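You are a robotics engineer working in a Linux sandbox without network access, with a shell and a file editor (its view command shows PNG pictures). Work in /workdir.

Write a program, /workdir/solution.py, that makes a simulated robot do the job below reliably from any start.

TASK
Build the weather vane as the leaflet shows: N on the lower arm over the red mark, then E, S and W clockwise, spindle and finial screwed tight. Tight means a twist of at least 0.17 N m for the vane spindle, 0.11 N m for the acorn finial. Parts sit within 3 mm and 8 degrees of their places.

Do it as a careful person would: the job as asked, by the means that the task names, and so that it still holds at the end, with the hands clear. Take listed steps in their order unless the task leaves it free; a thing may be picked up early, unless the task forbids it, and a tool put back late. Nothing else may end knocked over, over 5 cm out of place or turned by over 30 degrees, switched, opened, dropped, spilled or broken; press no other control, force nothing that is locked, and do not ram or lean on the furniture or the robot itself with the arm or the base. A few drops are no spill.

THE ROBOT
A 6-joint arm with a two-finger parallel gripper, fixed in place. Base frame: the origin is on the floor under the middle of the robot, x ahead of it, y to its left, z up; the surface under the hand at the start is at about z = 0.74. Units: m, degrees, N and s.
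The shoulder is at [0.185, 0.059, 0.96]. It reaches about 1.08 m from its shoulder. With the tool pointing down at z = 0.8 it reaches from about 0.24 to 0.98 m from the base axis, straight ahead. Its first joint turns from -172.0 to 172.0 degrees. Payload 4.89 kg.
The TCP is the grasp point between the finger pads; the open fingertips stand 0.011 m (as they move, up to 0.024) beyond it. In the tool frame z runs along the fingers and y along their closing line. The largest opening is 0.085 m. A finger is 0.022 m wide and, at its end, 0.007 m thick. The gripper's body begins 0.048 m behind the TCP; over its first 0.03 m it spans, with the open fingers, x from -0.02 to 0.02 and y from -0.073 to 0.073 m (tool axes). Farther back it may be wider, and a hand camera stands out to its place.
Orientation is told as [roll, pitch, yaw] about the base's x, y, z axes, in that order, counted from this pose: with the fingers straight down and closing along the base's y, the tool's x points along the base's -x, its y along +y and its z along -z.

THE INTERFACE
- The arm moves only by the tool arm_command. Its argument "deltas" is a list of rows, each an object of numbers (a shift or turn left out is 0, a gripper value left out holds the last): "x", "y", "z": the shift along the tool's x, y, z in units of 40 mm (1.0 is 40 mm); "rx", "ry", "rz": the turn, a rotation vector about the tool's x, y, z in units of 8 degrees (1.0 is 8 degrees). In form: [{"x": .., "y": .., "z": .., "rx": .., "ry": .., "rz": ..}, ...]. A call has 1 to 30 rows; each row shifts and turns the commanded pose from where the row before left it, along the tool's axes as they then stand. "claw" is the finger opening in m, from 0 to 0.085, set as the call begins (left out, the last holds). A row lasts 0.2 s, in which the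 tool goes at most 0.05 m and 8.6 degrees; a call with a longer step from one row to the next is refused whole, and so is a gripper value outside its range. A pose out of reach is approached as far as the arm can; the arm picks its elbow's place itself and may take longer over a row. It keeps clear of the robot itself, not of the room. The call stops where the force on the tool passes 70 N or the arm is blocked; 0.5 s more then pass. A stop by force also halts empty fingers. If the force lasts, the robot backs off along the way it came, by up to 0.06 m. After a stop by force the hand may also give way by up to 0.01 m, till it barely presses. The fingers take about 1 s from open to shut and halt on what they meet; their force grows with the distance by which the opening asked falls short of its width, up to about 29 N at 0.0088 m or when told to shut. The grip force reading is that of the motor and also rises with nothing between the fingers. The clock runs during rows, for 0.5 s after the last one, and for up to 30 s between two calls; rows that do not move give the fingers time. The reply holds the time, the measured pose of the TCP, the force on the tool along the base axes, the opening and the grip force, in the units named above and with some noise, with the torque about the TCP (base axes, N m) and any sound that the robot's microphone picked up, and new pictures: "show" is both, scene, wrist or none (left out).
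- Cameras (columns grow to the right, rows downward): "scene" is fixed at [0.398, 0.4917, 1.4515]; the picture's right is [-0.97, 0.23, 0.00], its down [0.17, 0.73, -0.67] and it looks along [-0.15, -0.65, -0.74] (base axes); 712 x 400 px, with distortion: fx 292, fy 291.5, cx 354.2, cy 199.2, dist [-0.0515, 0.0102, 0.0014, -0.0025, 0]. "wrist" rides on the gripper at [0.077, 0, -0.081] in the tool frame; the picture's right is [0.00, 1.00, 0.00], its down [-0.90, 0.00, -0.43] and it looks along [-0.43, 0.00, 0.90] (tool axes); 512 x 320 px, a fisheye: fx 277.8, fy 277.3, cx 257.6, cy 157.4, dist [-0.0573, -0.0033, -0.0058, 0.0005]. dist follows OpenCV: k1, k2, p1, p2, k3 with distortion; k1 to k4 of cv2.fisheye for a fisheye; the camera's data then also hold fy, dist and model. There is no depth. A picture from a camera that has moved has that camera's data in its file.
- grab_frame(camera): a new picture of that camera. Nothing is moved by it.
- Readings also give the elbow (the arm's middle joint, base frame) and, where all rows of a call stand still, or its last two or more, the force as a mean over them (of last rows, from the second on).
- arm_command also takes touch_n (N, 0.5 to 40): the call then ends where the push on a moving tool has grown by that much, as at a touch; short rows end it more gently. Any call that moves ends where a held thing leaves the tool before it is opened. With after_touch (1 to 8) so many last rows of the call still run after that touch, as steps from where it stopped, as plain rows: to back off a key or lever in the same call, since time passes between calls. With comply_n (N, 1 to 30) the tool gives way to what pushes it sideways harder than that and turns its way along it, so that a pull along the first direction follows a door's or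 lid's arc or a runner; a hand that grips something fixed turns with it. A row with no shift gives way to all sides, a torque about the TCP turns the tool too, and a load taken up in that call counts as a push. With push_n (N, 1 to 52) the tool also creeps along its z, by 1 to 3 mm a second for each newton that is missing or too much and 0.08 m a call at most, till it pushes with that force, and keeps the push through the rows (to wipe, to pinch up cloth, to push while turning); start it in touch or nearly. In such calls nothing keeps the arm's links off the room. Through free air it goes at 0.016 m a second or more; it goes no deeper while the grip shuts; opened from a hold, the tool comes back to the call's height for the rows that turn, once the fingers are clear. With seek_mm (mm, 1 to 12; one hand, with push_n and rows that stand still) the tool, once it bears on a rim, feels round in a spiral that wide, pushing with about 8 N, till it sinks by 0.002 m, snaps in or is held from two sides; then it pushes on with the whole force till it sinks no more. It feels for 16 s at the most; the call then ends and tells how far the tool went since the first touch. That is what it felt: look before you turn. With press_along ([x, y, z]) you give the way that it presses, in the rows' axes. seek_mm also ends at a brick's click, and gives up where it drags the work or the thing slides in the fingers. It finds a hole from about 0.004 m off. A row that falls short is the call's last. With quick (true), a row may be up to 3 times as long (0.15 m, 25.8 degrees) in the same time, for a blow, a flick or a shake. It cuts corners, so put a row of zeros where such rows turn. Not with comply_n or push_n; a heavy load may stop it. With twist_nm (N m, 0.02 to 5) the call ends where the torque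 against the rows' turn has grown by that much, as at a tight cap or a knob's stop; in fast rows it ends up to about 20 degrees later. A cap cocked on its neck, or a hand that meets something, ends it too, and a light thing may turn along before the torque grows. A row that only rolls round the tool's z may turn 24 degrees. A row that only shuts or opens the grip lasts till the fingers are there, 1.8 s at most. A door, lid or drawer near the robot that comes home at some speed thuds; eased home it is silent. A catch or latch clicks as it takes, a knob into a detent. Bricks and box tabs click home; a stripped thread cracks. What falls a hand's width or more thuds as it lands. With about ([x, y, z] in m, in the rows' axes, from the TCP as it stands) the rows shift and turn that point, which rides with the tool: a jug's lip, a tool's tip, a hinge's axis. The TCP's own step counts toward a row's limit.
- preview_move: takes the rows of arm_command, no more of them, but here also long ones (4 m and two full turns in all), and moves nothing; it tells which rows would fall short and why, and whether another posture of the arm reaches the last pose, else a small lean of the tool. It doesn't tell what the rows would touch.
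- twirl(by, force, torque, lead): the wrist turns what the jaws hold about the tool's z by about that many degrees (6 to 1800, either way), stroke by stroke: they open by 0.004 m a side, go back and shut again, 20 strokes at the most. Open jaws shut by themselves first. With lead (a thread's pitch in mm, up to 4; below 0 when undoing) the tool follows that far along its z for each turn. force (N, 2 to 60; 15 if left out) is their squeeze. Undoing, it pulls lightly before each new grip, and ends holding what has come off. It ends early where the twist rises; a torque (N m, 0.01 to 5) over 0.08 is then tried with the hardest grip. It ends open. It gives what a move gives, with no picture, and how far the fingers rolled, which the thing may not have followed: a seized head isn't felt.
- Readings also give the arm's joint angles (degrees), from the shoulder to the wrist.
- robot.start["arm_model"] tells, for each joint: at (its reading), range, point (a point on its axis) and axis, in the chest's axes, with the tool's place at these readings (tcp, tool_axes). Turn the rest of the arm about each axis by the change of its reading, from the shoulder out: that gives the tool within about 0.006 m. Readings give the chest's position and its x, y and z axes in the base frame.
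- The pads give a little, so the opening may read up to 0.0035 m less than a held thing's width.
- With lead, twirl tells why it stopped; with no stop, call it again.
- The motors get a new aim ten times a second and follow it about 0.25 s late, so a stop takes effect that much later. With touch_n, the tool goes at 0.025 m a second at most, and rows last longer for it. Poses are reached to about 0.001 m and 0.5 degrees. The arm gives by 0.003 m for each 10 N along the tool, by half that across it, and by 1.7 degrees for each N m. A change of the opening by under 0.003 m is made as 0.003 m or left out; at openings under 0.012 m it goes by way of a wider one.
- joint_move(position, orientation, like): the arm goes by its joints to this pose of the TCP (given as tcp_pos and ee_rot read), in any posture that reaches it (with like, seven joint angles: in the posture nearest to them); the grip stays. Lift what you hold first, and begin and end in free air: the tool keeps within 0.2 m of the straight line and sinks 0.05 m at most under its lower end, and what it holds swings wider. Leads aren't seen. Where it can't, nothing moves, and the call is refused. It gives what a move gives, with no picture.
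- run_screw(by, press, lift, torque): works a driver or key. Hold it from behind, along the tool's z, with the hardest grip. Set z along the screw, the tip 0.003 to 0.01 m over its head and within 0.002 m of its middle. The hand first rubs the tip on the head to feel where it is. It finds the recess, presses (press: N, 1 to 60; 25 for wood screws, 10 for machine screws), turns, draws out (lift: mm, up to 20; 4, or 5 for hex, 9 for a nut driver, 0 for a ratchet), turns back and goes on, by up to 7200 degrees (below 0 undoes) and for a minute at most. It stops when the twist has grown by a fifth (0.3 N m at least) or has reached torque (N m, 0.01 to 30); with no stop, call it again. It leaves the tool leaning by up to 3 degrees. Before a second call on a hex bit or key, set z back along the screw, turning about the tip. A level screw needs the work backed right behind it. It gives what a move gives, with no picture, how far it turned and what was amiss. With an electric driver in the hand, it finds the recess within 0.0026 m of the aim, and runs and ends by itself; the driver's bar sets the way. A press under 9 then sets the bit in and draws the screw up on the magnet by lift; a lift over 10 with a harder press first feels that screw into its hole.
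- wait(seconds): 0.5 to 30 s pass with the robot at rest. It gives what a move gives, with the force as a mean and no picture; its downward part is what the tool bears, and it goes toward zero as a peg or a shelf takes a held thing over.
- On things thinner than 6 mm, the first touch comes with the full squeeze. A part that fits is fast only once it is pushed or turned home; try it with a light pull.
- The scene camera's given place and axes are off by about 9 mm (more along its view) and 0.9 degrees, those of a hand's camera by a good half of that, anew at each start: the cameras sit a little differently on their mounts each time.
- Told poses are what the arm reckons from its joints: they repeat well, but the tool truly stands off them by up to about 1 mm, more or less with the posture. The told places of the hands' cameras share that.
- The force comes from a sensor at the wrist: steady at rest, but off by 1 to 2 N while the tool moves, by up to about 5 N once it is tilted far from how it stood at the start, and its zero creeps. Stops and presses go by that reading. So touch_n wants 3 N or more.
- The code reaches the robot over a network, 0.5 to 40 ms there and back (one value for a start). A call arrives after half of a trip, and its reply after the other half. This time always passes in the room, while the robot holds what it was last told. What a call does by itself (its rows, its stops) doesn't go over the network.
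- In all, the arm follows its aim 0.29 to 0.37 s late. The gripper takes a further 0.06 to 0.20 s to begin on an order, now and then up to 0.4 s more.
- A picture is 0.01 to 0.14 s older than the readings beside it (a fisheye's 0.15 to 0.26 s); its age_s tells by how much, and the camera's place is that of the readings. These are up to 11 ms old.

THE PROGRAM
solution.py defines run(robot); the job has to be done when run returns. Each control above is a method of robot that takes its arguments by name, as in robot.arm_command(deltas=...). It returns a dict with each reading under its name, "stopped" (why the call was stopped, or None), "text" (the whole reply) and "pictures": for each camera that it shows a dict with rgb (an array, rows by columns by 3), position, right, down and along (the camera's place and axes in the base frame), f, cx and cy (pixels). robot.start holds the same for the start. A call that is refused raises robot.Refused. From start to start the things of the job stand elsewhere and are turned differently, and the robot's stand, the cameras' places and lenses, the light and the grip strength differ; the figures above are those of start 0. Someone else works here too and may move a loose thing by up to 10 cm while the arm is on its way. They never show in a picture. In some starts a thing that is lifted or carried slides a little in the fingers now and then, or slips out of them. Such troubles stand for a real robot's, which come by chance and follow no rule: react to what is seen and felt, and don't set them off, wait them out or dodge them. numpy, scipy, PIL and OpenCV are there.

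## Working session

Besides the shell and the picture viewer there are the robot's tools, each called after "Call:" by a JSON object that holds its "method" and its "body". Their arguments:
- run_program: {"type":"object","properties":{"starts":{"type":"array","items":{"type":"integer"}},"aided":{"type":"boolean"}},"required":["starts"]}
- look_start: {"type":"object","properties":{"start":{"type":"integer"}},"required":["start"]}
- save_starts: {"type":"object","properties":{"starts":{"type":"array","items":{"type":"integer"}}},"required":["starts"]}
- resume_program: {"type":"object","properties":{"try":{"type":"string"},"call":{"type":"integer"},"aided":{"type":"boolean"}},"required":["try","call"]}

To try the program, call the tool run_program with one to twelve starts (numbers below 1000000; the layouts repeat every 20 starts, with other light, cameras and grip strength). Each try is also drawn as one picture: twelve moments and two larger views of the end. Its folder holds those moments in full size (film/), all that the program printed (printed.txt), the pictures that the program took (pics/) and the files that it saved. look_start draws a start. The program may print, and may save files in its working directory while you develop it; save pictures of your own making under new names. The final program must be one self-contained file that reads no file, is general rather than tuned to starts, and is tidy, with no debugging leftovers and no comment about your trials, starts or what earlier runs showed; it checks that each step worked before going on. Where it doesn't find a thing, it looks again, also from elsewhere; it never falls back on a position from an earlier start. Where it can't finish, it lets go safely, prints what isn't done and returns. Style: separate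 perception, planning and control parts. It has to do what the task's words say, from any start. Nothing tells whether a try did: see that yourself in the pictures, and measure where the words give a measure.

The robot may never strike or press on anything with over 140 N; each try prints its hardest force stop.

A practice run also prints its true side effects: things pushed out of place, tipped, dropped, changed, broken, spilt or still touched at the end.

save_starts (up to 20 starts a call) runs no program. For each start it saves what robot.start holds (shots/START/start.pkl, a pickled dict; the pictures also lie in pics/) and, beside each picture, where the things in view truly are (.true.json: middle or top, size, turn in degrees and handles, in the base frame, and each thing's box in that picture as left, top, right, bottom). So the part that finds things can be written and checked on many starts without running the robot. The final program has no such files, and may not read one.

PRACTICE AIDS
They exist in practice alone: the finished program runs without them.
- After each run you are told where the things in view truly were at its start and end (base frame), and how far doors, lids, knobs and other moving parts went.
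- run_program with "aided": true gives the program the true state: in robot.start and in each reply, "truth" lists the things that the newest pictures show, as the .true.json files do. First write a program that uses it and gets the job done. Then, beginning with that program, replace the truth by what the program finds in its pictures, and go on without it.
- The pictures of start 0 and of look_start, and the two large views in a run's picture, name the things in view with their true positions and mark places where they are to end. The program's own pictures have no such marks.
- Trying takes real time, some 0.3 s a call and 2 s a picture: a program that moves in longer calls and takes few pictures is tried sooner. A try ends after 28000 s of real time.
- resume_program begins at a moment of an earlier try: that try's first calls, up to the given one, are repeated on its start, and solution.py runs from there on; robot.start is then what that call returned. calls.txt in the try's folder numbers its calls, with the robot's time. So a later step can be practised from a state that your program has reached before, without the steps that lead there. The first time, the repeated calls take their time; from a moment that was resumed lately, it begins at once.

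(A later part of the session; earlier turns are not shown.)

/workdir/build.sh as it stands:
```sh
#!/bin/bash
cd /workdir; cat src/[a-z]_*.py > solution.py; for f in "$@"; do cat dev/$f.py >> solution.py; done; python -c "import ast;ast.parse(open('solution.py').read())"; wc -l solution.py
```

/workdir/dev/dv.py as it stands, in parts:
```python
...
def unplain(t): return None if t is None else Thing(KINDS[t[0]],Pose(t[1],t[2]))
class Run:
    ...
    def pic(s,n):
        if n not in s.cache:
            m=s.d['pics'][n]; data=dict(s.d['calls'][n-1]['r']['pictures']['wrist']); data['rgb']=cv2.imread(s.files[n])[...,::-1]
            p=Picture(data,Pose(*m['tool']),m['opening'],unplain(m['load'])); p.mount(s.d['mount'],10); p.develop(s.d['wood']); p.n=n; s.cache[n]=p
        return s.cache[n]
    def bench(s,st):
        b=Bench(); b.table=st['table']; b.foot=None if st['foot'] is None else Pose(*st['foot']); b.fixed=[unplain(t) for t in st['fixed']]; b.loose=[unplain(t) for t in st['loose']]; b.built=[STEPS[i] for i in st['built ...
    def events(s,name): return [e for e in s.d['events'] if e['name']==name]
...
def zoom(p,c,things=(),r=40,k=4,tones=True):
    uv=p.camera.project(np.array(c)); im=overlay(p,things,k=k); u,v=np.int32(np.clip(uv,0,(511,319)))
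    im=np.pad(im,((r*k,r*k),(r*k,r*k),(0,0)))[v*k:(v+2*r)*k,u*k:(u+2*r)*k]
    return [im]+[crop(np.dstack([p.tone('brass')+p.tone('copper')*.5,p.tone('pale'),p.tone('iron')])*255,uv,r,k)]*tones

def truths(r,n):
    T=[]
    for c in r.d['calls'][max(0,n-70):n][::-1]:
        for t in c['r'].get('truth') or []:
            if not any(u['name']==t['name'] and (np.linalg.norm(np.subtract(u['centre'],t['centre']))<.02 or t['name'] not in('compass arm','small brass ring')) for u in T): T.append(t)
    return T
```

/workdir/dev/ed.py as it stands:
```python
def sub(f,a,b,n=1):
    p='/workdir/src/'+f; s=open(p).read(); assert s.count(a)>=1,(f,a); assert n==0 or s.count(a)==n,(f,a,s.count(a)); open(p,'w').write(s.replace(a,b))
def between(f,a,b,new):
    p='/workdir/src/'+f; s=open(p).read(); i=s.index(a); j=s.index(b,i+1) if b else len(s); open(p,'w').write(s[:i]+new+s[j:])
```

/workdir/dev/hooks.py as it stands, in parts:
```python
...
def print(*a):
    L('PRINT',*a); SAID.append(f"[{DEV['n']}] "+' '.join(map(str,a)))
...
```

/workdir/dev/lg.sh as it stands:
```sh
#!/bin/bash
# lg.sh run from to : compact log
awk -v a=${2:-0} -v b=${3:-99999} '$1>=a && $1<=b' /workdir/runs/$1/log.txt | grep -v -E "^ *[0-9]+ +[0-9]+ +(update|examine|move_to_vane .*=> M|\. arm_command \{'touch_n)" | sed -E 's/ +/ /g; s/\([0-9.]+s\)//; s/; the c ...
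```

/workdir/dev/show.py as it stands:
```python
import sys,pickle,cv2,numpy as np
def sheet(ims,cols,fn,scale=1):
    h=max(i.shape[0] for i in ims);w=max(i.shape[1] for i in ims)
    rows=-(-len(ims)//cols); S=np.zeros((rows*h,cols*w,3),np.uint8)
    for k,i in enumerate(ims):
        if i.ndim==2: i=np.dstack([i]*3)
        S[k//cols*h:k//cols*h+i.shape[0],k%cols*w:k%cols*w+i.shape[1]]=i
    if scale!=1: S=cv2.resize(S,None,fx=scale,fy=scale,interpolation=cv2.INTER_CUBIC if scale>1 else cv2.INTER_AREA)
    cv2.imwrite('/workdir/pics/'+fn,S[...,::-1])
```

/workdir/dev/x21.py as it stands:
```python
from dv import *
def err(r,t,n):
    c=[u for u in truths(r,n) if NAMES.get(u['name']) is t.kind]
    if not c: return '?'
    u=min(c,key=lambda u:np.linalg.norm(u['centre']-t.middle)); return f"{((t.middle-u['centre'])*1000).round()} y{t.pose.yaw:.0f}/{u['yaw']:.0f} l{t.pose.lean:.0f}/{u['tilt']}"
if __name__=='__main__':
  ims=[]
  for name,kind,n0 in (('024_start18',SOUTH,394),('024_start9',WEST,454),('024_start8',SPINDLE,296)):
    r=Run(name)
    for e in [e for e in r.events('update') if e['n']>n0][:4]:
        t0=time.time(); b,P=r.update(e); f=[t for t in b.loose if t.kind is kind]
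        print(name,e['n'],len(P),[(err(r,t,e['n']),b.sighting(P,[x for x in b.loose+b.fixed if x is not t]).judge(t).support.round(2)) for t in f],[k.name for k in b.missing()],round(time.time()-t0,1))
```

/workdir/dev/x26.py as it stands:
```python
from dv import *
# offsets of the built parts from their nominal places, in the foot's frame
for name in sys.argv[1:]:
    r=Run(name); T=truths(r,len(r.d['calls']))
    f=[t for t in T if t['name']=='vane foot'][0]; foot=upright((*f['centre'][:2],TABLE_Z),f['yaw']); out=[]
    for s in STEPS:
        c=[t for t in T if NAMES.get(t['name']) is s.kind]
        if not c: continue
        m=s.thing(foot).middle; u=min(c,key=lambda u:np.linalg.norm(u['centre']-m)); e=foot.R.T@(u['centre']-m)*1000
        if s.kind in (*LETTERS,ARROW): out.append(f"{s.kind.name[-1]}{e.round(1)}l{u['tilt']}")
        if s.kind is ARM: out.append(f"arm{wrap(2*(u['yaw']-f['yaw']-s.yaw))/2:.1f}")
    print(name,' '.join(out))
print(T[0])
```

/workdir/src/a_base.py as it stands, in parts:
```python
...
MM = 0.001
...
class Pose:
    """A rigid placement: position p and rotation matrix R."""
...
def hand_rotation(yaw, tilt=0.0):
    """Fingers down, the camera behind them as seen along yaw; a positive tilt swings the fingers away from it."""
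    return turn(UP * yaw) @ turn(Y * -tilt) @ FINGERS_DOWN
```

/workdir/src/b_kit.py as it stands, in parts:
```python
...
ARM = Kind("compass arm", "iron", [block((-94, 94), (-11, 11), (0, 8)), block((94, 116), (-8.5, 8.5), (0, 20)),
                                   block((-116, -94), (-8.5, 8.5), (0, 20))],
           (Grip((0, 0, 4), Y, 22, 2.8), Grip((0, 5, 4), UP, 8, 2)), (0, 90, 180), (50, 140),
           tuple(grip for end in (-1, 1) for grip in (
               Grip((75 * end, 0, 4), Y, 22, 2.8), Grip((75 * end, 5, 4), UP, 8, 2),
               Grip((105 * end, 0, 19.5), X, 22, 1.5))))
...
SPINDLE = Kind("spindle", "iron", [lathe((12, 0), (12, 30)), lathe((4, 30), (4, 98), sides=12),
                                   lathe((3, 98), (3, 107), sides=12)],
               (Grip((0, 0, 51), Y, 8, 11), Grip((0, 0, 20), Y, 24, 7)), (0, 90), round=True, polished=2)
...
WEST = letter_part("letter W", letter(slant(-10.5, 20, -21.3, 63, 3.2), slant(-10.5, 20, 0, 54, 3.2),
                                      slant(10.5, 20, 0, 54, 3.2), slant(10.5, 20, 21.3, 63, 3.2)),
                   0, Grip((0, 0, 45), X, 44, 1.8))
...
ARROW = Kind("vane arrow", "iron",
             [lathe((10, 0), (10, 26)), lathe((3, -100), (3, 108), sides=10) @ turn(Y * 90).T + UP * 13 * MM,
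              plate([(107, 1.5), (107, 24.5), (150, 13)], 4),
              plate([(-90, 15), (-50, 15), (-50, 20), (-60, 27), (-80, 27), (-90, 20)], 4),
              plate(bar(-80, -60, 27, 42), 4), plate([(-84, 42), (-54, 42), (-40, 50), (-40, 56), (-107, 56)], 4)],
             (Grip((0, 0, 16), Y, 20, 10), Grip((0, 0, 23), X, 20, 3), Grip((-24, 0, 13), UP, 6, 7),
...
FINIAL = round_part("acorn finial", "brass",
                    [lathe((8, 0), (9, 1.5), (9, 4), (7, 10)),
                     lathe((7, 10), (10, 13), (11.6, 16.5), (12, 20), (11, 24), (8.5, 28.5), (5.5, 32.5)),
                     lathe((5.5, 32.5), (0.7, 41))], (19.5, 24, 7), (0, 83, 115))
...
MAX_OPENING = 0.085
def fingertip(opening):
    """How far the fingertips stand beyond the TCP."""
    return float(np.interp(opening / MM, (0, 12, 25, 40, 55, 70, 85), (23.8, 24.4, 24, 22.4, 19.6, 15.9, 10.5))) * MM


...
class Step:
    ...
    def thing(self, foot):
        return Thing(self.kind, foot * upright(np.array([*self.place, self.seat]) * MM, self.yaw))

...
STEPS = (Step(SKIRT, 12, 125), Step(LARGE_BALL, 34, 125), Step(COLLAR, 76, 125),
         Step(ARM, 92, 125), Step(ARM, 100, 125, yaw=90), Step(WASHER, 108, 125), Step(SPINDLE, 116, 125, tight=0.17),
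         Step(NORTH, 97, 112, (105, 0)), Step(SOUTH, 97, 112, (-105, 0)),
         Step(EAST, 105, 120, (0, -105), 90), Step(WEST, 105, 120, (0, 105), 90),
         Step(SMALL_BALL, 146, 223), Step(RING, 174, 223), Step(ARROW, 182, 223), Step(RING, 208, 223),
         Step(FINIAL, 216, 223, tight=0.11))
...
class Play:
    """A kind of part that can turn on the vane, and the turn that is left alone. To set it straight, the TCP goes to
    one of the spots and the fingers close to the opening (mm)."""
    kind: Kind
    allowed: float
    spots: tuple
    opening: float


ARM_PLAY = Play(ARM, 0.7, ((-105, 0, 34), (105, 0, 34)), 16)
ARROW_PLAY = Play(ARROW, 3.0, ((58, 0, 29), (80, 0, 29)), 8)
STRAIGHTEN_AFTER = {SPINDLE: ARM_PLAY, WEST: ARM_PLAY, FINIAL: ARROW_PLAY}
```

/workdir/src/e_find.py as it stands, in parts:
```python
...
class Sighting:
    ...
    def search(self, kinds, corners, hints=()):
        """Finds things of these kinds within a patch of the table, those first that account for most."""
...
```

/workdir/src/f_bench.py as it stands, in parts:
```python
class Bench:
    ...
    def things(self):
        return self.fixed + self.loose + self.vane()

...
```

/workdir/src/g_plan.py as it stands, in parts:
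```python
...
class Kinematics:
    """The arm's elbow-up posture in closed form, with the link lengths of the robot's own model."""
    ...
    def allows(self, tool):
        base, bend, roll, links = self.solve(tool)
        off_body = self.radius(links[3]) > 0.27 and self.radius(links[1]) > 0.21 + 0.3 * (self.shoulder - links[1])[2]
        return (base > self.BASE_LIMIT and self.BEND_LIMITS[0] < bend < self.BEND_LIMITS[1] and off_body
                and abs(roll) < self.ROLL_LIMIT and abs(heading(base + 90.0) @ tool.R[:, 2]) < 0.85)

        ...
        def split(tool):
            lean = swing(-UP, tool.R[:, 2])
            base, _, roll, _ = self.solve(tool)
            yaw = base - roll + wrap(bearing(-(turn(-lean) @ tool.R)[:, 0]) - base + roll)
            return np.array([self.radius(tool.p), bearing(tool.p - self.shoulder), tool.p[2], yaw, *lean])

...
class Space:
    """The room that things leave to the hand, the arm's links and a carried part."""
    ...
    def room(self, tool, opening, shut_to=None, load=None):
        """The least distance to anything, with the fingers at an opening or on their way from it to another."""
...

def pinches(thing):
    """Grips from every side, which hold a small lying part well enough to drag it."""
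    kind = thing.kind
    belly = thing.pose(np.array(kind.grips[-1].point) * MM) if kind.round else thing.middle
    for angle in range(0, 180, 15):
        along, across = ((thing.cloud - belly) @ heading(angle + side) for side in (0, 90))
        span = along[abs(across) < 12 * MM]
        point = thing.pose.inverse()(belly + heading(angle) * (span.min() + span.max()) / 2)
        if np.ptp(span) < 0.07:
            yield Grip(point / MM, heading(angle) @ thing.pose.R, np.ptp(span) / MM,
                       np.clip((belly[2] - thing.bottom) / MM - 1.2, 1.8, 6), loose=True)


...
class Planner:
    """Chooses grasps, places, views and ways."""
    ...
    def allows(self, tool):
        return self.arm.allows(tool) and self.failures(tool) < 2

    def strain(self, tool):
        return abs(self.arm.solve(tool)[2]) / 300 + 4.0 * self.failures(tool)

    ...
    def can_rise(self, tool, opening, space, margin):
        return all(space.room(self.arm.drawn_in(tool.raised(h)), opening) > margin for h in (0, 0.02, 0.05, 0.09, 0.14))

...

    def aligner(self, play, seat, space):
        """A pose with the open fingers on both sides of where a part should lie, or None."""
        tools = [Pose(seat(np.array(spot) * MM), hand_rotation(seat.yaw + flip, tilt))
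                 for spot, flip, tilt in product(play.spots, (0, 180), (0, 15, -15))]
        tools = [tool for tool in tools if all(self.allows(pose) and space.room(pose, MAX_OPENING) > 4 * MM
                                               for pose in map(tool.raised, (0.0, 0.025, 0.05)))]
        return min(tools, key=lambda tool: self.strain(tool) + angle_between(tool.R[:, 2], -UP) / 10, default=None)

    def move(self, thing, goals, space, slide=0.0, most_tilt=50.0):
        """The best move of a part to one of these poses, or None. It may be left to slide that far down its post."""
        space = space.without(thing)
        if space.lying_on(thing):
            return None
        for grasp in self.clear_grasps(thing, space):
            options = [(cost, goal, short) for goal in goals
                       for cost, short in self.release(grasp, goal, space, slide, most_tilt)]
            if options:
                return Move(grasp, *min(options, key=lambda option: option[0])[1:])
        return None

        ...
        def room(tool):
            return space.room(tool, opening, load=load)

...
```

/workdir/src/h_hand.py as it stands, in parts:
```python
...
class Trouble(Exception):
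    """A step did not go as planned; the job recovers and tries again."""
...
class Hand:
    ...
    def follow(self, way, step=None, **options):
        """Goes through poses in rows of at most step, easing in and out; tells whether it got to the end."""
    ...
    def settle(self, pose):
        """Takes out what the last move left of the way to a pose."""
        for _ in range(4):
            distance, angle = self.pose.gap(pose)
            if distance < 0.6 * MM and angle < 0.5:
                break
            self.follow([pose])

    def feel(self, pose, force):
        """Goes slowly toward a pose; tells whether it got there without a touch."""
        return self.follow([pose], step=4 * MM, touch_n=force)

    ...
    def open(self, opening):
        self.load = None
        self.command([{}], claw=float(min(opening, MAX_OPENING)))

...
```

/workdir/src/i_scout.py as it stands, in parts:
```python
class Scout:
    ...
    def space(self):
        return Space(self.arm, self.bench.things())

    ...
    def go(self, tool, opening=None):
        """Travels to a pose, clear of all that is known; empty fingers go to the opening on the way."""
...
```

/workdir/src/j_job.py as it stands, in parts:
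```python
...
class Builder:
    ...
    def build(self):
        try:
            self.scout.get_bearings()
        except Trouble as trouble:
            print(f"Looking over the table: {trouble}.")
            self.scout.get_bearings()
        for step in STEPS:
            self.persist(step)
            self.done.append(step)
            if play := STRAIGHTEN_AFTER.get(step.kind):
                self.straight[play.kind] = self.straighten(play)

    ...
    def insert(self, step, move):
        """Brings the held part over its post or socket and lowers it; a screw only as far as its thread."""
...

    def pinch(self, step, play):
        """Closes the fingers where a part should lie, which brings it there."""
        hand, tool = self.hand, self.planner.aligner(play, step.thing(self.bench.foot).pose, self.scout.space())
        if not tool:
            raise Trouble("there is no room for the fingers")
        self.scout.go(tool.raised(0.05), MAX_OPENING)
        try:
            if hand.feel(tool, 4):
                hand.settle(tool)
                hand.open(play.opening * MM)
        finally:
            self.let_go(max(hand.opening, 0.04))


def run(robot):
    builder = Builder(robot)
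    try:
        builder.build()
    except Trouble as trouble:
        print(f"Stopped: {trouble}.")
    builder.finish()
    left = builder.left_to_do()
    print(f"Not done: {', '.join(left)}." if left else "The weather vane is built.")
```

```bash
cd /workdir/dev && export OMP_NUM_THREADS=1 && cat > x31.py <<'EOF'
from dv import *
import re
for name in sys.argv[1:]:
    r=Run(name); out=[]; last=None
    tw={int(l.split()[0]):float(re.search(r'=> (\S+)',l).group(1)) for l in open(r.dir+'/log.txt') if ' twist [' in l}
    for n,c in enumerate(r.d['calls'],1):
        T={t['name']:t for t in c['r'].get('truth') or []}
        s=T.get('vane spindle'); 
        if not s or s['centre'][2]>0.912 or s['centre'][2]<0.9: continue
        y=(s['yaw'],T.get('iron washer',{}).get('yaw'))
        if c['name']=='twirl': out.append(f"TW{n}:{y[0]:.0f}({(c['r']['stopped'] or '')[:50]})")
        elif 'about' in c['k']: out.append(f"{tw.get(n,0):.2f}@{y[0]:.0f}")
        elif y!=last: out.append(f"[{n}:{y[0]:.0f}/{y[1]}]")
        last=y
    print(name,' '.join(out)); print()
EOF
python x31.py 026_start39 025_start39 025_start0 025_start6 025_start21 025_start22 025_start29 023_start13
```

```text
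026_start39 [1:-122/118.0] [11:-121/118.0] [25:-120/120.0] [53:-119/120.0] [78:-117/121.0] [129:-118/120.0]

025_start39 TW231:-101() TW232:-94() TW233:-95() 0.23@-99 0.13@-103 0.17@-107 0.26@-110 0.21@-111 0.27@-111 0.34@-112 0.19@-114 0.20@-114 0.26@-115 0.21@-115 0.23@-115 0.26@-115 0.30@-115 0.21@-115 0.19@-115 0.28@-116 0.08@-116 0.27@-117 0.39@-119 0.25@-120 0.28@-120 0.29@-120 0.21@-120 0.28@-120 0.30@-121 0.22@-121 0.19@-121 0.21@-121 0.24@-121 0.24@-121 0.28@-121 0.33@-121 0.25@-121 0.27@-122 0.26@-122 [378:-122/117.0] [400:-121/118.0] TW592:-121() TW593:-121() TW594:-121(the twist at the wrist rose to the torque asked fo)

025_start0 TW300:-104() TW301:-105(it turns too hard, or the strokes slip, at about 0) 0.16@-108 0.18@-109 0.25@-113 0.29@-115 0.27@-118 0.25@-120 0.38@-123 0.31@-125 0.26@-125 0.35@-125 0.25@-126 0.46@-127 [333:-127/None] [345:-126/None] [349:-126/65.0] [382:-126/None] [397:-126/66.0] [405:-126/None] [415:-126/66.0] [425:-126/None] [435:-126/66.0] [447:-126/None] [449:-126/66.0] [451:-126/None] [457:-126/66.0] [473:-126/None] [489:-126/66.0] [519:-126/None] [521:-126/66.0] [523:-126/None] [540:-126/66.0] [544:-126/None] [546:-126/66.0] [548:-126/None] [557:-126/66.0] [569:-126/None] [571:-126/66.0] [573:-126/None] [614:-126/66.0] TW617:-126() TW618:-126() TW619:-126(the twist at the wrist rose to the torque asked fo)

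025_start6 TW296:-101() TW297:-103() TW298:-106(it turns too hard, or the strokes slip, at about 0) 0.16@-109 0.28@-114 0.24@-116 0.15@-116 0.17@-116 0.26@-117 0.22@-119 0.29@-122 0.33@-125 0.34@-125 0.22@-125 0.27@-125 0.26@-125 0.39@-126 0.40@-126 0.33@-126 0.28@-126 0.22@-127 0.19@-127 0.11@-127 0.13@-127 0.34@-127 0.42@-128 0.36@-129 [368:-128/74.0] [478:-127/74.0] TW621:-127() TW622:-127() TW623:-132(the twist at the wrist rose to the torque asked fo)

025_start21 TW270:-80() TW271:-79() TW272:-82() 0.05@-86 0.07@-90 0.15@-95 0.15@-96 0.20@-98 0.18@-99 0.16@-99 0.03@-99 -0.05@-99 0.17@-99 0.23@-100 0.31@-102 TW582:-102() TW583:-102() TW584:-109(the twist at the wrist rose to the torque asked fo)

025_start22 TW291:-128() TW292:-134() TW293:-137() 0.03@-141 -0.02@-146 0.16@-149 -0.04@-150 0.05@-150 0.28@-152 0.36@-156 TW563:-156() TW564:-156() TW565:-163(the twist at the wrist rose to the torque asked fo)

025_start29 TW293:-109() TW294:-104(it turns too hard, or the strokes slip, at about 0) 0.15@-108 0.17@-112 0.18@-116 0.21@-121 0.34@-124 0.36@-128 [339:-127/-165.0] [340:-128/-166.0] [365:-126/-165.0] [391:-127/-165.0] [416:-126/-165.0] TW585:-126() TW586:-126() TW587:-135(the twist at the wrist rose to the torque asked fo)

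023_start13 TW257:-64() TW258:-67(it turns too hard, or the strokes slip, at about 0) -0.02@-69 0.09@-72 0.17@-76 0.22@-79 0.28@-82 0.31@-84 [279:-84/67.0] [296:-84/68.0] [318:-83/69.0] [320:-82/70.0] [322:-82/69.0] [400:-83/67.0] TW612:-83() TW613:-83() TW614:-90(the twist at the wrist rose to the torque asked fo)
```

```bash
cd /workdir && export OMP_NUM_THREADS=1 && grep -l -i crack runs/*/log.txt; python - <<'EOF'
import sys; sys.path.insert(0,'dev')
from ed import *
between('b_kit.py','ARROW_PLAY =',None,'''STRAIGHTEN_AFTER = {SPINDLE: [ARM_PLAY], WEST: [ARM_PLAY],
                    FINIAL: [replace(ARM_PLAY, allowed=1.1), Play(ARROW, 3.0, ((58, 0, 5), (80, 0, 5)), 8)]}
''')
sub('b_kit.py','ARM_PLAY = Play(ARM, 0.7, ((-105, 0, 34), (105, 0, 34)), 16)','ARM_PLAY = Play(ARM, 0.7, ((-105, 0, 10), (105, 0, 10)), 16)')
sub('b_kit.py','''To set it straight, the TCP goes to
    one of the spots and the fingers close to the opening (mm)."""''','''To set it straight, the fingertips
    close to the opening about one of the spots (mm)."""''')
sub('j_job.py','''            if play := STRAIGHTEN_AFTER.get(step.kind):
''','''            for play in STRAIGHTEN_AFTER.get(step.kind, ()):
''')
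between('g_plan.py','    def aligner','    def move(','''    def aligner(self, play, seat, space):
        """Poses with the open fingers on both sides of where a part should lie, and backed off from there; or None."""
        options = []
        for spot, flip, tilt in product(play.spots, (0, 180), (0, 15, -15, 40, -40, 55, -55)):
            R = hand_rotation(seat.yaw + flip, tilt)
            line = [Pose(seat(np.array(spot) * MM) - R[:, 2] * (fingertip(play.opening * MM) + back), R)
                    for back in (0.0, 0.025, 0.05)]
            if all(self.allows(tool) and space.room(tool, MAX_OPENING) > 4 * MM for tool in line) \\
                    and self.can_rise(line[-1], MAX_OPENING, space, 4 * MM):
                options.append((self.strain(line[0]) + abs(tilt) / 10, line[0], line[-1]))
        return min(options, key=lambda option: option[0])[1:] if options else None

''')
between('j_job.py','    def pinch','def run(','''    def pinch(self, step, play):
        """Closes the fingers where a part should lie, which brings it there."""
        hand, poses = self.hand, self.planner.aligner(play, step.thing(self.bench.foot).pose, self.scout.space())
        if not poses:
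            raise Trouble("there is no room for the fingers")
        tool, hover = poses
        self.scout.go(hover, MAX_OPENING)
        try:
            if hand.feel(tool, 4):
                hand.settle(tool)
                hand.open(play.opening * MM)
        finally:
            hand.open(MAX_OPENING)
            hand.follow([hover], 0.012)


''')
EOF
cat > dev/x30.py <<'EOF'
from dv import *
for name in sys.argv[1:]:
    r=Run(name); P=Planner(Kinematics(r.d['start'])); out=[]
    for st,plays in [(e['state'],[ARM_PLAY]) for e in r.events('complete') if e['args'][0] in (11,)][:1]+[(r.d['end'],STRAIGHTEN_AFTER[FINIAL])]:
        b=r.bench(st); S=Space(P.arm,b.things())
        for play in plays:
            for s in [s for s in STEPS if s.kind is play.kind]:
                t=P.aligner(play,s.thing(b.foot).pose,S); out.append('none' if t is None else f"{180-t[0].lean:.0f}/{S.room(t[0],MAX_OPENING)*1000:.0f}")
        out.append('|')
    print(name,' '.join(out))
EOF
cd dev; python x30.py 025_start0 025_start6 025_start29 025_start39 025_start21 025_start28 025_start22 023_start4 023_start7 023_start13 023_start14 023_start15 023_start5 023_start3  021_start12 021_start17
```

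```text
025_start0 0/14 0/14 | 40/5 0/14 0/33 |
025_start6 0/14 0/14 | 40/5 0/14 0/33 |
025_start29 0/14 0/14 | 40/5 0/14 0/33 |
025_start39 0/14 0/14 | 55/24 0/14 0/33 |
025_start21 0/14 0/14 | 40/5 0/14 0/33 |
025_start28 0/14 0/14 | 40/5 0/14 0/33 |
025_start22 0/14 0/14 | 40/5 0/14 0/33 |
023_start4 0/14 0/14 | none 0/14 0/33 |
023_start7 0/14 0/14 | 40/5 0/14 0/33 |
023_start13 0/14 0/14 | none 0/14 0/33 |
023_start14 0/14 0/14 | 40/5 0/14 0/33 |
023_start15 0/14 0/14 | 40/5 0/14 0/33 |
023_start5 0/14 0/14 | 40/5 0/14 0/33 |
023_start3 0/14 0/14 | 40/23 0/14 0/33 |
021_start12 0/14 0/14 | 40/5 0/14 0/33 |
021_start17 0/14 0/14 | 40/5 0/14 0/33 |
```

```bash
cd /workdir && ./build.sh hooks
```

```text
2332 solution.py
```

Call:
{"method": "run_program", "body": {"starts": [49,50,51,52,56,57,58,59], "aided": true}}

```text
start 49: the program ran to its end; ended at 1658 s after 605 calls; force stops 0; side effects: none; picture: runs/027_start49/film.png
truly, at the start (base frame, m): vane foot middle [0.537, -0.492, 0.803], turned 136.0 degrees; iron skirt middle [0.603, -0.307, 0.751], turned 152.0 degrees; large copper ball middle [0.439, -0.381, 0.761], turned 118.0 degrees; wide brass collar middle [0.262, -0.799, 0.748], turned -52.0 degrees; compass arm middle [0.822, -0.229, 0.75], turned -127.0 degrees; compass arm middle [0.951, -0.388, 0.752], turned 167.0 degrees; iron washer middle [0.37, -0.557, 0.744], turned 175.0 degrees; small copper ball middle [0.581, -0.613, 0.754], turned 73.0 degrees; small brass ring middle [0.405, -0.759, 0.744], turned 152.0 degrees; vane arrow middle [0.424, -0.757, 0.768], turned 134.0 degrees; small brass ring middle [0.699, -0.407, 0.744], turned 141.0 degrees; east letter middle [0.804, -0.089, 0.78], turned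 -136.0 degrees; north letter middle [0.754, -0.138, 0.78], turned -136.0 degrees; west letter middle [0.704, -0.187, 0.78], turned -136.0 degrees; south letter middle [0.654, -0.236, 0.78], turned -136.0 degrees; vane spindle middle [0.369, -0.828, 0.794], turned -128.0 degrees
truly, at the end (base frame, m): vane foot middle [0.539, -0.497, 0.803], turned 135.0 degrees; iron skirt middle [0.539, -0.497, 0.763], turned 174.0 degrees; large copper ball middle [0.539, -0.497, 0.795], turned 116.0 degrees; wide brass collar middle [0.538, -0.497, 0.823], turned -7.0 degrees; compass arm middle [0.539, -0.497, 0.842], turned 136.0 degrees; compass arm middle [0.539, -0.497, 0.85], turned 45.0 degrees; iron washer middle [0.539, -0.497, 0.852], turned -173.0 degrees; small copper ball middle [0.539, -0.497, 0.9], turned 47.0 degrees; small brass ring middle [0.54, -0.496, 0.95], turned 174.0 degrees; vane arrow middle [0.525, -0.482, 0.95], turned 133.0 degrees; small brass ring middle [0.539, -0.497, 0.918], turned 122.0 degrees; east letter middle [0.613, -0.422, 0.876], turned -135.0 degrees; north letter middle [0.464, -0.424, 0.868], turned 135.0 degrees; west letter middle [0.465, -0.571, 0.876], turned -135.0 degrees; south letter middle [0.614, -0.571, 0.868], turned 135.0 degrees; vane spindle middle [0.539, -0.497, 0.909], turned -134.0 degrees
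built 16 calls 605 pics 170 1918s; [75] The iron skirt: the iron skirt left the fingers. / [185] The compass arm: the compass arm left the fingers. / [230] The compass arm: the compass arm left the fingers. / [605] The weather vane is built.

start 50: the program ran to its end; ended at 2216 s after 803 calls; force stops 0; side effects: none; picture: runs/027_start50/film.png
truly, at the start (base frame, m): vane foot middle [0.512, -0.406, 0.803], turned 52.0 degrees; iron skirt middle [0.16, -0.538, 0.751], turned -105.0 degrees; large copper ball middle [0.268, -0.69, 0.761], turned 20.0 degrees; wide brass collar middle [0.366, -0.347, 0.748], turned -163.0 degrees; compass arm middle [0.673, -0.14, 0.762], turned -135.0 degrees; compass arm middle [0.8, -0.236, 0.757], turned 113.0 degrees; iron washer middle [0.439, -0.298, 0.744], turned -95.0 degrees; small copper ball middle [0.416, -0.559, 0.754], turned -105.0 degrees; small brass ring middle [0.207, -0.601, 0.744], turned 174.0 degrees; vane arrow middle [0.231, -0.347, 0.768], turned 54.0 degrees; small brass ring middle [0.461, -0.621, 0.744], turned 27.0 degrees; east letter middle [0.65, -0.063, 0.78], turned -139.0 degrees; north letter middle [0.597, -0.109, 0.78], turned -139.0 degrees; west letter middle [0.544, -0.155, 0.78], turned -139.0 degrees; south letter middle [0.491, -0.2, 0.78], turned -139.0 degrees; vane spindle middle [0.113, -0.667, 0.794], turned -157.0 degrees
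truly, at the end (base frame, m): vane foot middle [0.512, -0.406, 0.803], turned 52.0 degrees; iron skirt middle [0.512, -0.406, 0.763], turned -61.0 degrees; large copper ball middle [0.513, -0.406, 0.795], turned 0.0 degrees; compass arm middle [0.512, -0.406, 0.842], turned 52.0 degrees; compass arm middle [0.512, -0.406, 0.85], turned 142.0 degrees; iron washer middle [0.512, -0.406, 0.852], turned 147.0 degrees; small copper ball middle [0.512, -0.405, 0.9], turned -32.0 degrees; small brass ring middle [0.513, -0.406, 0.95], turned 163.0 degrees; vane arrow middle [0.525, -0.39, 0.95], turned 51.0 degrees; east letter middle [0.595, -0.47, 0.876], turned 142.0 degrees; north letter middle [0.576, -0.323, 0.868], turned 52.0 degrees; west letter middle [0.429, -0.341, 0.876], turned 142.0 degrees; south letter middle [0.448, -0.49, 0.868], turned 52.0 degrees; vane spindle middle [0.512, -0.406, 0.909], turned -137.0 degrees; acorn finial middle [0.512, -0.406, 0.975], turned -169.0 degrees; vane leaflet middle [0.621, -0.663, 0.873], turned -134.0 degrees
built 16 calls 803 pics 212 2472s; [112] The large copper ball: the large copper ball left the fingers. / [167] The large copper ball: it would not go home. / [203] The large copper ball: it would not go home. / [219] The large copper ball: the large copper ball left the fingers. / [265] The large copper ball: it would not go home. / [335] The compass arm: the compass arm is no longer where it was. / [349] The compass arm: the comp

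start 51: the program ran to its end; ended at 1515 s after 551 calls; force stops 0; side effects: none; picture: runs/027_start51/film.png
truly, at the start (base frame, m): vane foot middle [0.498, -0.357, 0.803], turned 22.0 degrees; iron skirt middle [0.327, -0.424, 0.751], turned -154.0 degrees; large copper ball middle [0.168, -0.464, 0.761], turned -6.0 degrees; wide brass collar middle [0.295, -0.348, 0.748], turned 51.0 degrees; compass arm middle [0.678, -0.124, 0.76], turned 46.0 degrees; compass arm middle [0.695, -0.239, 0.762], turned -121.0 degrees; iron washer middle [0.426, -0.467, 0.744], turned -149.0 degrees; small copper ball middle [0.312, -0.257, 0.754], turned 60.0 degrees; small brass ring middle [0.285, -0.52, 0.744], turned -67.0 degrees; vane arrow middle [0.025, -0.633, 0.768], turned 127.0 degrees; small brass ring middle [0.194, -0.402, 0.744], turned 26.0 degrees; east letter middle [0.518, -0.039, 0.78], turned -130.0 degrees; north letter middle [0.473, -0.093, 0.78], turned -130.0 degrees; west letter middle [0.427, -0.146, 0.78], turned -130.0 degrees; south letter middle [0.382, -0.199, 0.78], turned -130.0 degrees; vane spindle middle [0.243, -0.684, 0.794], turned -154.0 degrees
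truly, at the end (base frame, m): vane foot middle [0.498, -0.357, 0.803], turned 22.0 degrees; iron skirt middle [0.499, -0.357, 0.763], turned -148.0 degrees; large copper ball middle [0.498, -0.357, 0.795], turned 29.0 degrees; wide brass collar middle [0.499, -0.357, 0.823], turned 69.0 degrees; compass arm middle [0.498, -0.357, 0.85], turned -68.0 degrees; compass arm middle [0.498, -0.357, 0.842], turned 22.0 degrees; iron washer middle [0.499, -0.356, 0.852], turned 96.0 degrees; small copper ball middle [0.498, -0.357, 0.9], turned 70.0 degrees; small brass ring middle [0.498, -0.358, 0.918], turned -41.0 degrees; vane arrow middle [0.518, -0.349, 0.95], turned 23.0 degrees; small brass ring middle [0.498, -0.358, 0.95], turned 111.0 degrees; east letter middle [0.537, -0.455, 0.876], turned 114.0 degrees; north letter middle [0.595, -0.318, 0.868], turned 22.0 degrees; west letter middle [0.459, -0.26, 0.876], turned 112.0 degrees; south letter middle [0.401, -0.397, 0.868], turned 22.0 degrees; vane spindle middle [0.498, -0.357, 0.909], turned -146.0 degrees
built 16 calls 551 pics 160 1805s; [92] The iron skirt: the fingers shut to 0 mm, not to 52 mm. / [551] The weather vane is built.

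start 52: the program ran to its end; ended at 1154 s after 486 calls; force stops 0; side effects: none; picture: runs/027_start52/film.png
truly, at the start (base frame, m): vane foot middle [0.677, -0.457, 0.803], turned 45.0 degrees; iron skirt middle [0.449, -0.427, 0.751], turned 57.0 degrees; large copper ball middle [0.339, -0.8, 0.761], turned 144.0 degrees; wide brass collar middle [0.414, -0.59, 0.748], turned -62.0 degrees; compass arm middle [0.836, -0.322, 0.762], turned -142.0 degrees; compass arm middle [0.782, -0.243, 0.75], turned 50.0 degrees; iron washer middle [0.601, -0.282, 0.744], turned -164.0 degrees; small copper ball middle [0.492, -0.542, 0.754], turned 62.0 degrees; small brass ring middle [0.199, -0.61, 0.744], turned 98.0 degrees; vane arrow middle [0.577, -0.785, 0.768], turned -1.0 degrees; small brass ring middle [0.333, -0.504, 0.744], turned -124.0 degrees; east letter middle [0.825, -0.085, 0.78], turned -146.0 degrees; north letter middle [0.768, -0.124, 0.78], turned -146.0 degrees; west letter middle [0.71, -0.164, 0.78], turned -146.0 degrees; south letter middle [0.652, -0.203, 0.78], turned -146.0 degrees; vane spindle middle [0.393, -0.747, 0.794], turned -132.0 degrees
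truly, at the end (base frame, m): vane foot middle [0.678, -0.457, 0.803], turned 45.0 degrees; iron skirt middle [0.678, -0.457, 0.763], turned 75.0 degrees; large copper ball middle [0.678, -0.458, 0.795], turned 179.0 degrees; compass arm middle [0.678, -0.457, 0.842], turned 45.0 degrees; compass arm middle [0.678, -0.457, 0.85], turned -45.0 degrees; iron washer middle [0.678, -0.457, 0.852], turned -175.0 degrees; small copper ball middle [0.492, -0.542, 0.754], turned 62.0 degrees; vane arrow middle [0.577, -0.785, 0.768], turned -1.0 degrees; small brass ring middle [0.333, -0.504, 0.744], turned -124.0 degrees; east letter middle [0.825, -0.085, 0.78], turned -146.0 degrees; north letter middle [0.77, -0.288, 0.771], turned 106.0 degrees; west letter middle [0.71, -0.164, 0.78], turned -146.0 degrees; south letter middle [0.652, -0.203, 0.78], turned -146.0 degrees; vane spindle middle [0.678, -0.457, 0.909], turned -117.0 degrees; acorn finial middle [0.326, -0.593, 0.752], turned 55.0 degrees; arm rest middle [0.856, -0.347, 0.746], turned -142.0 degrees
built 7 calls 486 pics 167 1281s; [96] The large copper ball: the fingers shut to 0 mm, not to 48 mm. / [337] The letter N: the letter N left the fingers. / [485] Stopped: the letter N was not found. / [486] Not done: fit the letter N, fit the letter S, fit the letter E, fit the letter W, fit the small copper ball, fit the small brass ring, fit the vane arrow, fit the small brass ring, fit the acorn finial.

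start 56: the program ran to its end; ended at 1730 s after 664 calls; force stops 0; side effects: none; picture: runs/027_start56/film.png
truly, at the start (base frame, m): vane foot middle [0.412, -0.352, 0.803], turned -134.0 degrees; iron skirt middle [0.625, -0.379, 0.751], turned -19.0 degrees; large copper ball middle [0.189, -0.445, 0.761], turned -109.0 degrees; wide brass collar middle [0.247, -0.382, 0.748], turned -147.0 degrees; compass arm middle [0.499, -0.237, 0.75], turned -47.0 degrees; compass arm middle [0.924, -0.133, 0.759], turned 42.0 degrees; iron washer middle [0.412, -0.187, 0.744], turned 119.0 degrees; small copper ball middle [0.337, -0.269, 0.754], turned -153.0 degrees; small brass ring middle [0.548, -0.469, 0.744], turned 132.0 degrees; vane arrow middle [0.461, -0.683, 0.768], turned -45.0 degrees; small brass ring middle [0.427, -0.532, 0.744], turned 132.0 degrees; east letter middle [0.667, -0.021, 0.78], turned -114.0 degrees; north letter middle [0.639, -0.086, 0.78], turned -114.0 degrees; west letter middle [0.611, -0.15, 0.78], turned -114.0 degrees; south letter middle [0.583, -0.214, 0.78], turned -114.0 degrees; vane spindle middle [0.348, -0.66, 0.794], turned -97.0 degrees
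truly, at the end (base frame, m): vane foot middle [0.411, -0.352, 0.803], turned -135.0 degrees; iron skirt middle [0.41, -0.353, 0.763], turned -48.0 degrees; large copper ball middle [0.411, -0.352, 0.795], turned -77.0 degrees; compass arm middle [0.41, -0.352, 0.842], turned -135.0 degrees; compass arm middle [0.411, -0.352, 0.85], turned -45.0 degrees; iron washer middle [0.411, -0.352, 0.852], turned 106.0 degrees; small copper ball middle [0.411, -0.352, 0.9], turned -175.0 degrees; small brass ring middle [0.411, -0.352, 0.95], turned 70.0 degrees; vane arrow middle [0.395, -0.367, 0.95], turned -135.0 degrees; east letter middle [0.337, -0.277, 0.876], turned -45.0 degrees; north letter middle [0.337, -0.426, 0.868], turned -135.0 degrees; west letter middle [0.484, -0.427, 0.876], turned -45.0 degrees; south letter middle [0.485, -0.278, 0.868], turned -135.0 degrees; vane spindle middle [0.411, -0.352, 0.909], turned -108.0 degrees; acorn finial middle [0.411, -0.352, 0.975], turned 166.0 degrees
built 16 calls 664 pics 181 2009s; [85] The iron skirt: the fingers shut to 0 mm, not to 52 mm. / [148] The wide brass collar: the wide brass collar left the fingers. / [664] The weather vane is built.

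start 57: the program ran to its end; ended at 1575 s after 579 calls; force stops 0; side effects: none; picture: runs/027_start57/film.png
truly, at the start (base frame, m): vane foot middle [0.411, -0.413, 0.803], turned -136.0 degrees; iron skirt middle [0.15, -0.659, 0.751], turned -46.0 degrees; large copper ball middle [0.259, -0.565, 0.761], turned -84.0 degrees; wide brass collar middle [0.336, -0.534, 0.748], turned -122.0 degrees; compass arm middle [0.64, -0.132, 0.75], turned -136.0 degrees; compass arm middle [0.801, -0.371, 0.762], turned -129.0 degrees; iron washer middle [0.51, -0.483, 0.744], turned 39.0 degrees; small copper ball middle [0.59, -0.521, 0.754], turned -10.0 degrees; small brass ring middle [0.294, -0.656, 0.744], turned 133.0 degrees; vane arrow middle [0.359, -0.728, 0.78], turned -150.0 degrees; small brass ring middle [0.461, -0.509, 0.744], turned 63.0 degrees; east letter middle [0.747, -0.173, 0.78], turned -134.0 degrees; north letter middle [0.698, -0.224, 0.78], turned -134.0 degrees; west letter middle [0.65, -0.274, 0.78], turned -134.0 degrees; south letter middle [0.602, -0.325, 0.78], turned -134.0 degrees; vane spindle middle [0.213, -0.71, 0.794], turned -168.0 degrees
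truly, at the end (base frame, m): vane foot middle [0.411, -0.413, 0.803], turned -136.0 degrees; iron skirt middle [0.41, -0.413, 0.763], turned -19.0 degrees; large copper ball middle [0.411, -0.413, 0.795], turned -55.0 degrees; compass arm middle [0.411, -0.414, 0.842], turned 45.0 degrees; compass arm middle [0.411, -0.413, 0.85], turned 134.0 degrees; iron washer middle [0.41, -0.413, 0.852], turned 66.0 degrees; small copper ball middle [0.411, -0.413, 0.9], turned -31.0 degrees; small brass ring middle [0.411, -0.413, 0.95], turned 101.0 degrees; vane arrow middle [0.395, -0.428, 0.95], turned -136.0 degrees; east letter middle [0.337, -0.338, 0.876], turned -46.0 degrees; north letter middle [0.336, -0.487, 0.868], turned -136.0 degrees; west letter middle [0.485, -0.488, 0.876], turned -46.0 degrees; south letter middle [0.485, -0.34, 0.868], turned -135.0 degrees; vane spindle middle [0.411, -0.413, 0.909], turned -156.0 degrees; acorn finial middle [0.411, -0.413, 0.975], turned -107.0 degrees
built 16 calls 579 pics 157 1834s; [137] The compass arm: the iron washer is no longer where it was. / [579] The weather vane is built.

start 58: the program ran to its end; ended at 1663 s after 580 calls; force stops 0; side effects: none; picture: runs/027_start58/film.png
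truly, at the start (base frame, m): vane foot middle [0.439, -0.398, 0.803], turned -31.0 degrees; iron skirt middle [0.351, -0.296, 0.751], turned -163.0 degrees; large copper ball middle [0.236, -0.694, 0.761], turned 117.0 degrees; wide brass collar middle [0.171, -0.534, 0.748], turned 98.0 degrees; compass arm middle [0.67, -0.236, 0.75], turned -143.0 degrees; compass arm middle [0.681, -0.352, 0.76], turned 37.0 degrees; iron washer middle [0.513, -0.543, 0.744], turned -87.0 degrees; small copper ball middle [0.524, -0.706, 0.754], turned 81.0 degrees; small brass ring middle [0.289, -0.382, 0.744], turned 0.0 degrees; vane arrow middle [0.326, -0.534, 0.768], turned 132.0 degrees; small brass ring middle [0.116, -0.572, 0.744], turned 113.0 degrees; east letter middle [0.575, -0.062, 0.78], turned -135.0 degrees; north letter middle [0.525, -0.111, 0.78], turned -135.0 degrees; west letter middle [0.475, -0.161, 0.78], turned -135.0 degrees; south letter middle [0.425, -0.21, 0.78], turned -135.0 degrees; vane spindle middle [0.253, -0.622, 0.794], turned -124.0 degrees
truly, at the end (base frame, m): vane foot middle [0.44, -0.396, 0.803], turned -31.0 degrees; iron skirt middle [0.44, -0.396, 0.763], turned -160.0 degrees; large copper ball middle [0.44, -0.396, 0.795], turned 132.0 degrees; compass arm middle [0.44, -0.396, 0.85], turned 59.0 degrees; compass arm middle [0.44, -0.396, 0.842], turned -31.0 degrees; iron washer middle [0.441, -0.396, 0.852], turned -89.0 degrees; small copper ball middle [0.44, -0.396, 0.9], turned 121.0 degrees; vane arrow middle [0.458, -0.407, 0.95], turned -32.0 degrees; small brass ring middle [0.44, -0.396, 0.95], turned 142.0 degrees; east letter middle [0.386, -0.485, 0.876], turned 59.0 degrees; north letter middle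 [0.53, -0.45, 0.868], turned -32.0 degrees; west letter middle [0.495, -0.306, 0.876], turned 59.0 degrees; south letter middle [0.351, -0.342, 0.868], turned -31.0 degrees; vane spindle middle [0.44, -0.396, 0.909], turned -116.0 degrees; acorn finial middle [0.44, -0.396, 0.975], turned -140.0 degrees; letter block middle [0.5, -0.136, 0.752], turned -135.0 degrees
built 16 calls 580 pics 167 1960s; [170] The compass arm: the compass arm is no longer where it was. / [580] The weather vane is built.

start 59: the program ran to its end; ended at 1514 s after 542 calls; force stops 0; side effects: none; picture: runs/027_start59/film.png
truly, at the start (base frame, m): vane foot middle [0.349, -0.337, 0.803], turned 136.0 degrees; iron skirt middle [0.288, -0.468, 0.751], turned 48.0 degrees; large copper ball middle [0.506, -0.392, 0.761], turned -180.0 degrees; wide brass collar middle [0.42, -0.538, 0.748], turned -141.0 degrees; compass arm middle [0.491, -0.077, 0.75], turned 49.0 degrees; compass arm middle [0.839, -0.219, 0.75], turned -134.0 degrees; iron washer middle [0.191, -0.524, 0.744], turned 71.0 degrees; small copper ball middle [0.152, -0.456, 0.754], turned -38.0 degrees; small brass ring middle [0.374, -0.737, 0.744], turned 92.0 degrees; vane arrow middle [0.28, -0.713, 0.768], turned 137.0 degrees; small brass ring middle [0.221, -0.744, 0.744], turned -87.0 degrees; east letter middle [0.644, -0.038, 0.78], turned -115.0 degrees; north letter middle [0.614, -0.102, 0.78], turned -115.0 degrees; west letter middle [0.584, -0.165, 0.78], turned -115.0 degrees; south letter middle [0.555, -0.229, 0.78], turned -115.0 degrees; vane spindle middle [0.123, -0.53, 0.794], turned -122.0 degrees
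truly, at the end (base frame, m): vane foot middle [0.348, -0.337, 0.803], turned 136.0 degrees; iron skirt middle [0.348, -0.337, 0.763], turned 52.0 degrees; large copper ball middle [0.348, -0.337, 0.795], turned 166.0 degrees; compass arm middle [0.348, -0.337, 0.842], turned -44.0 degrees; compass arm middle [0.348, -0.337, 0.85], turned 46.0 degrees; iron washer middle [0.348, -0.337, 0.852], turned 115.0 degrees; small copper ball middle [0.349, -0.336, 0.9], turned -27.0 degrees; vane arrow middle [0.333, -0.322, 0.95], turned 136.0 degrees; small brass ring middle [0.348, -0.336, 0.95], turned -71.0 degrees; east letter middle [0.421, -0.26, 0.876], turned -134.0 degrees; north letter middle [0.273, -0.264, 0.868], turned 136.0 degrees; west letter middle [0.275, -0.413, 0.876], turned -134.0 degrees; south letter middle [0.424, -0.409, 0.868], turned 136.0 degrees; vane spindle middle [0.348, -0.337, 0.909], turned -126.0 degrees; acorn finial middle [0.348, -0.337, 0.975], turned 177.0 degrees
built 16 calls 542 pics 158 1798s; [542] The weather vane is built.
```

```bash
cd /workdir/dev && export OMP_NUM_THREADS=1; python x26.py 027_start49 027_start50 027_start51 027_start56 027_start57 027_start58 027_start59 | cut -c1-170; ./lg.sh 027_start52 325 375 190; cat > x28.py <<'EOF'
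from x21 import *
r=Run('027_start52'); E=[e for e in r.events('update') if e['n']>337][:3]; ims=[]
u=[u for u in truths(r,E[1]['n']) if u['name']=='north letter'][0]; print(u)
for e in E[:1]+E[2:3]:
    for n in e['args'][0]: ims.append(zoom(r.pic(n),u['centre'],[unplain(t) for t in e['state']['fixed']],r=45,k=4,tones=False)[0])
sheet(ims,3,'a.png')
EOF
python x28.py
```

```text
027_start49 arm1.0 arm-89.0 N[-0.3  1.4 -0.5]l0 S[-0.4 -0.7 -0.5]l0 E[ 0.7 -0.4 -0.5]l0 W[ 0.  -0.3 -0.5]l0 w[-1.  -0.7  0. ]l0
027_start50 arm0.0 arm-90.0 N[-0.2  0.7 -0.5]l0 S[-0.6 -1.3 -0.5]l0 E[ 0.7  0.2 -0.5]l0 W[ 0.1  0.4 -0.5]l0 w[-0.9 -0.4  0. ]l0
027_start51 arm-90.0 arm0.0 N[-0.5 -0.2 -0.5]l0 S[ 0.1 -0.8 -0.5]l0 E[-0.6 -0.5 -0.5]l0 W[ 0.2 -0.5 -0.5]l0 w[ 0.  -0.1  0. ]l0
027_start56 arm0.0 arm-90.0 N[-0.3  0.  -0.5]l0 S[ 0.3  0.  -0.5]l0 E[-0.7 -0.4 -0.5]l0 W[ 1.4 -0.3 -0.5]l0 w[ 0.4 -0.7  0. ]l0
027_start57 arm1.0 arm-89.0 N[ 0.4  1.1 -0.5]l0 S[ 1.1 -1.1 -0.5]l0 E[ 1.1 -0.4 -0.5]l0 W[-1.1  0.4 -0.5]l0 w[ 0.4 -0.3  0. ]l0
027_start58 arm-90.0 arm0.0 N[-0.   0.1 -0.5]l0 S[ 0.9  0.4 -0.5]l0 E[-0.4  0.9 -0.5]l0 W[ 0.8  0.5 -0.5]l0 w[-0.4 -0.2  0. ]l0
027_start59 arm0.0 arm-90.0 N[-0.3 -0.4 -0.5]l0 S[ 0.3 -1.  -0.5]l0 E[ 1.  -1.1 -0.5]l0 W[-0.3  0.4 -0.5]l0 w[-0.3 -0.4  0. ]l0
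{'name': 'vane foot', 'centre': [0.348, -0.337, 0.803], 'size': [0.136, 0.136, 0.126], 'yaw': 136.0, 'tilt': 0, 'foot_top_z': [0.74, 0.865]}
 325 816 track_foot [pic323 pic325] => True [foot@[678, -457, 62]y45l0<err[-0.0, 0.1, -1.2] y45 l0>] 
 325 816 seen_on_vane compass arm [pic323 pic325] => compass arm@[678, -457, 109]y135l0<err[-0.1, -0.2, -0.9] y-45 l0> 
 325 816 turn_of compass arm => 0.6526 
 325 816 complete letter N
 329 826 found letter N@[768, -125, 40]y-145l0<err[-0.3, -0.6, 0.5] y-146 l0>
 329 826 pick letter N@[768, -125, 40]y-145l0<err[-0.3, -0.6, 0.5] y-146 l0> G(P[764.4, -126.8, 809.1]y-145.3l180 w6/24 c0.2)
 331 830 last_look letter N@[768, -125, 40]y-145l0<err[-0.3, -0.6, 0.5] y-146 l0> pic331 => P[1.6, 7.3, -0.0]y-0.6l0 
 333 835 feel P[764.6, -127.3, 809.1]y-145.9l180 5 => True P[764.8, -127.3, 809.6]y-145.9l180[0.6, 0.3, 0.8] 
 334 836 . {'claw': 0.0} [0.7648, -0.1273, 0.8096] w 0.006 F [0.3, 0.7, 0.6] 
 335 838 insert letter N M(G(P[764.4, -126.8, 809.1]y-145.3l180 w6/24 c0.2) -> P[752.0, -382.4, 836.3]y45.2l0 s0)
 337 845 . {} [0.7664, -0.3095, 0.9163] w 0.0 F [-0.1, 0.9, 0.2] heard: thud | the held thing left the tool
 337 845 PRINT The letter N: the letter N left the fingers.
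 337 845 recover letter N
 339 848 look_around [0.766, -0.31, 0.916]
 345 858 found letter N@[769, -289, 40]y107l0<err[-0.6, -0.9, 9.5] y106 l0>
 345 858 complete letter N
 349 865 look_around [0.769, -0.289, 0.78]
 355 879 found letter N@[769, -288, 40]y106l0<err[-0.6, -0.4, 9.5] y106 l0>
 359 886 look_around [0.769, -0.288, 0.78]
 365 900 found letter N@[769, -289, 40]y106l0<err[-0.5, -0.6, 9.5] y106 l0>
 369 907 look_around [0.769, -0.289, 0.78]
 375 921 found letter N@[770, -289, 40]y106l0<err[-0.3, -0.6, 9.5] y106 l0>
{'name': 'north letter', 'centre': [0.77, -0.288, 0.771], 'size': [0.034, 0.006, 0.063], 'yaw': 106.0, 'tilt': 0, 'foot_top_z': [0.74, 0.803]}
```

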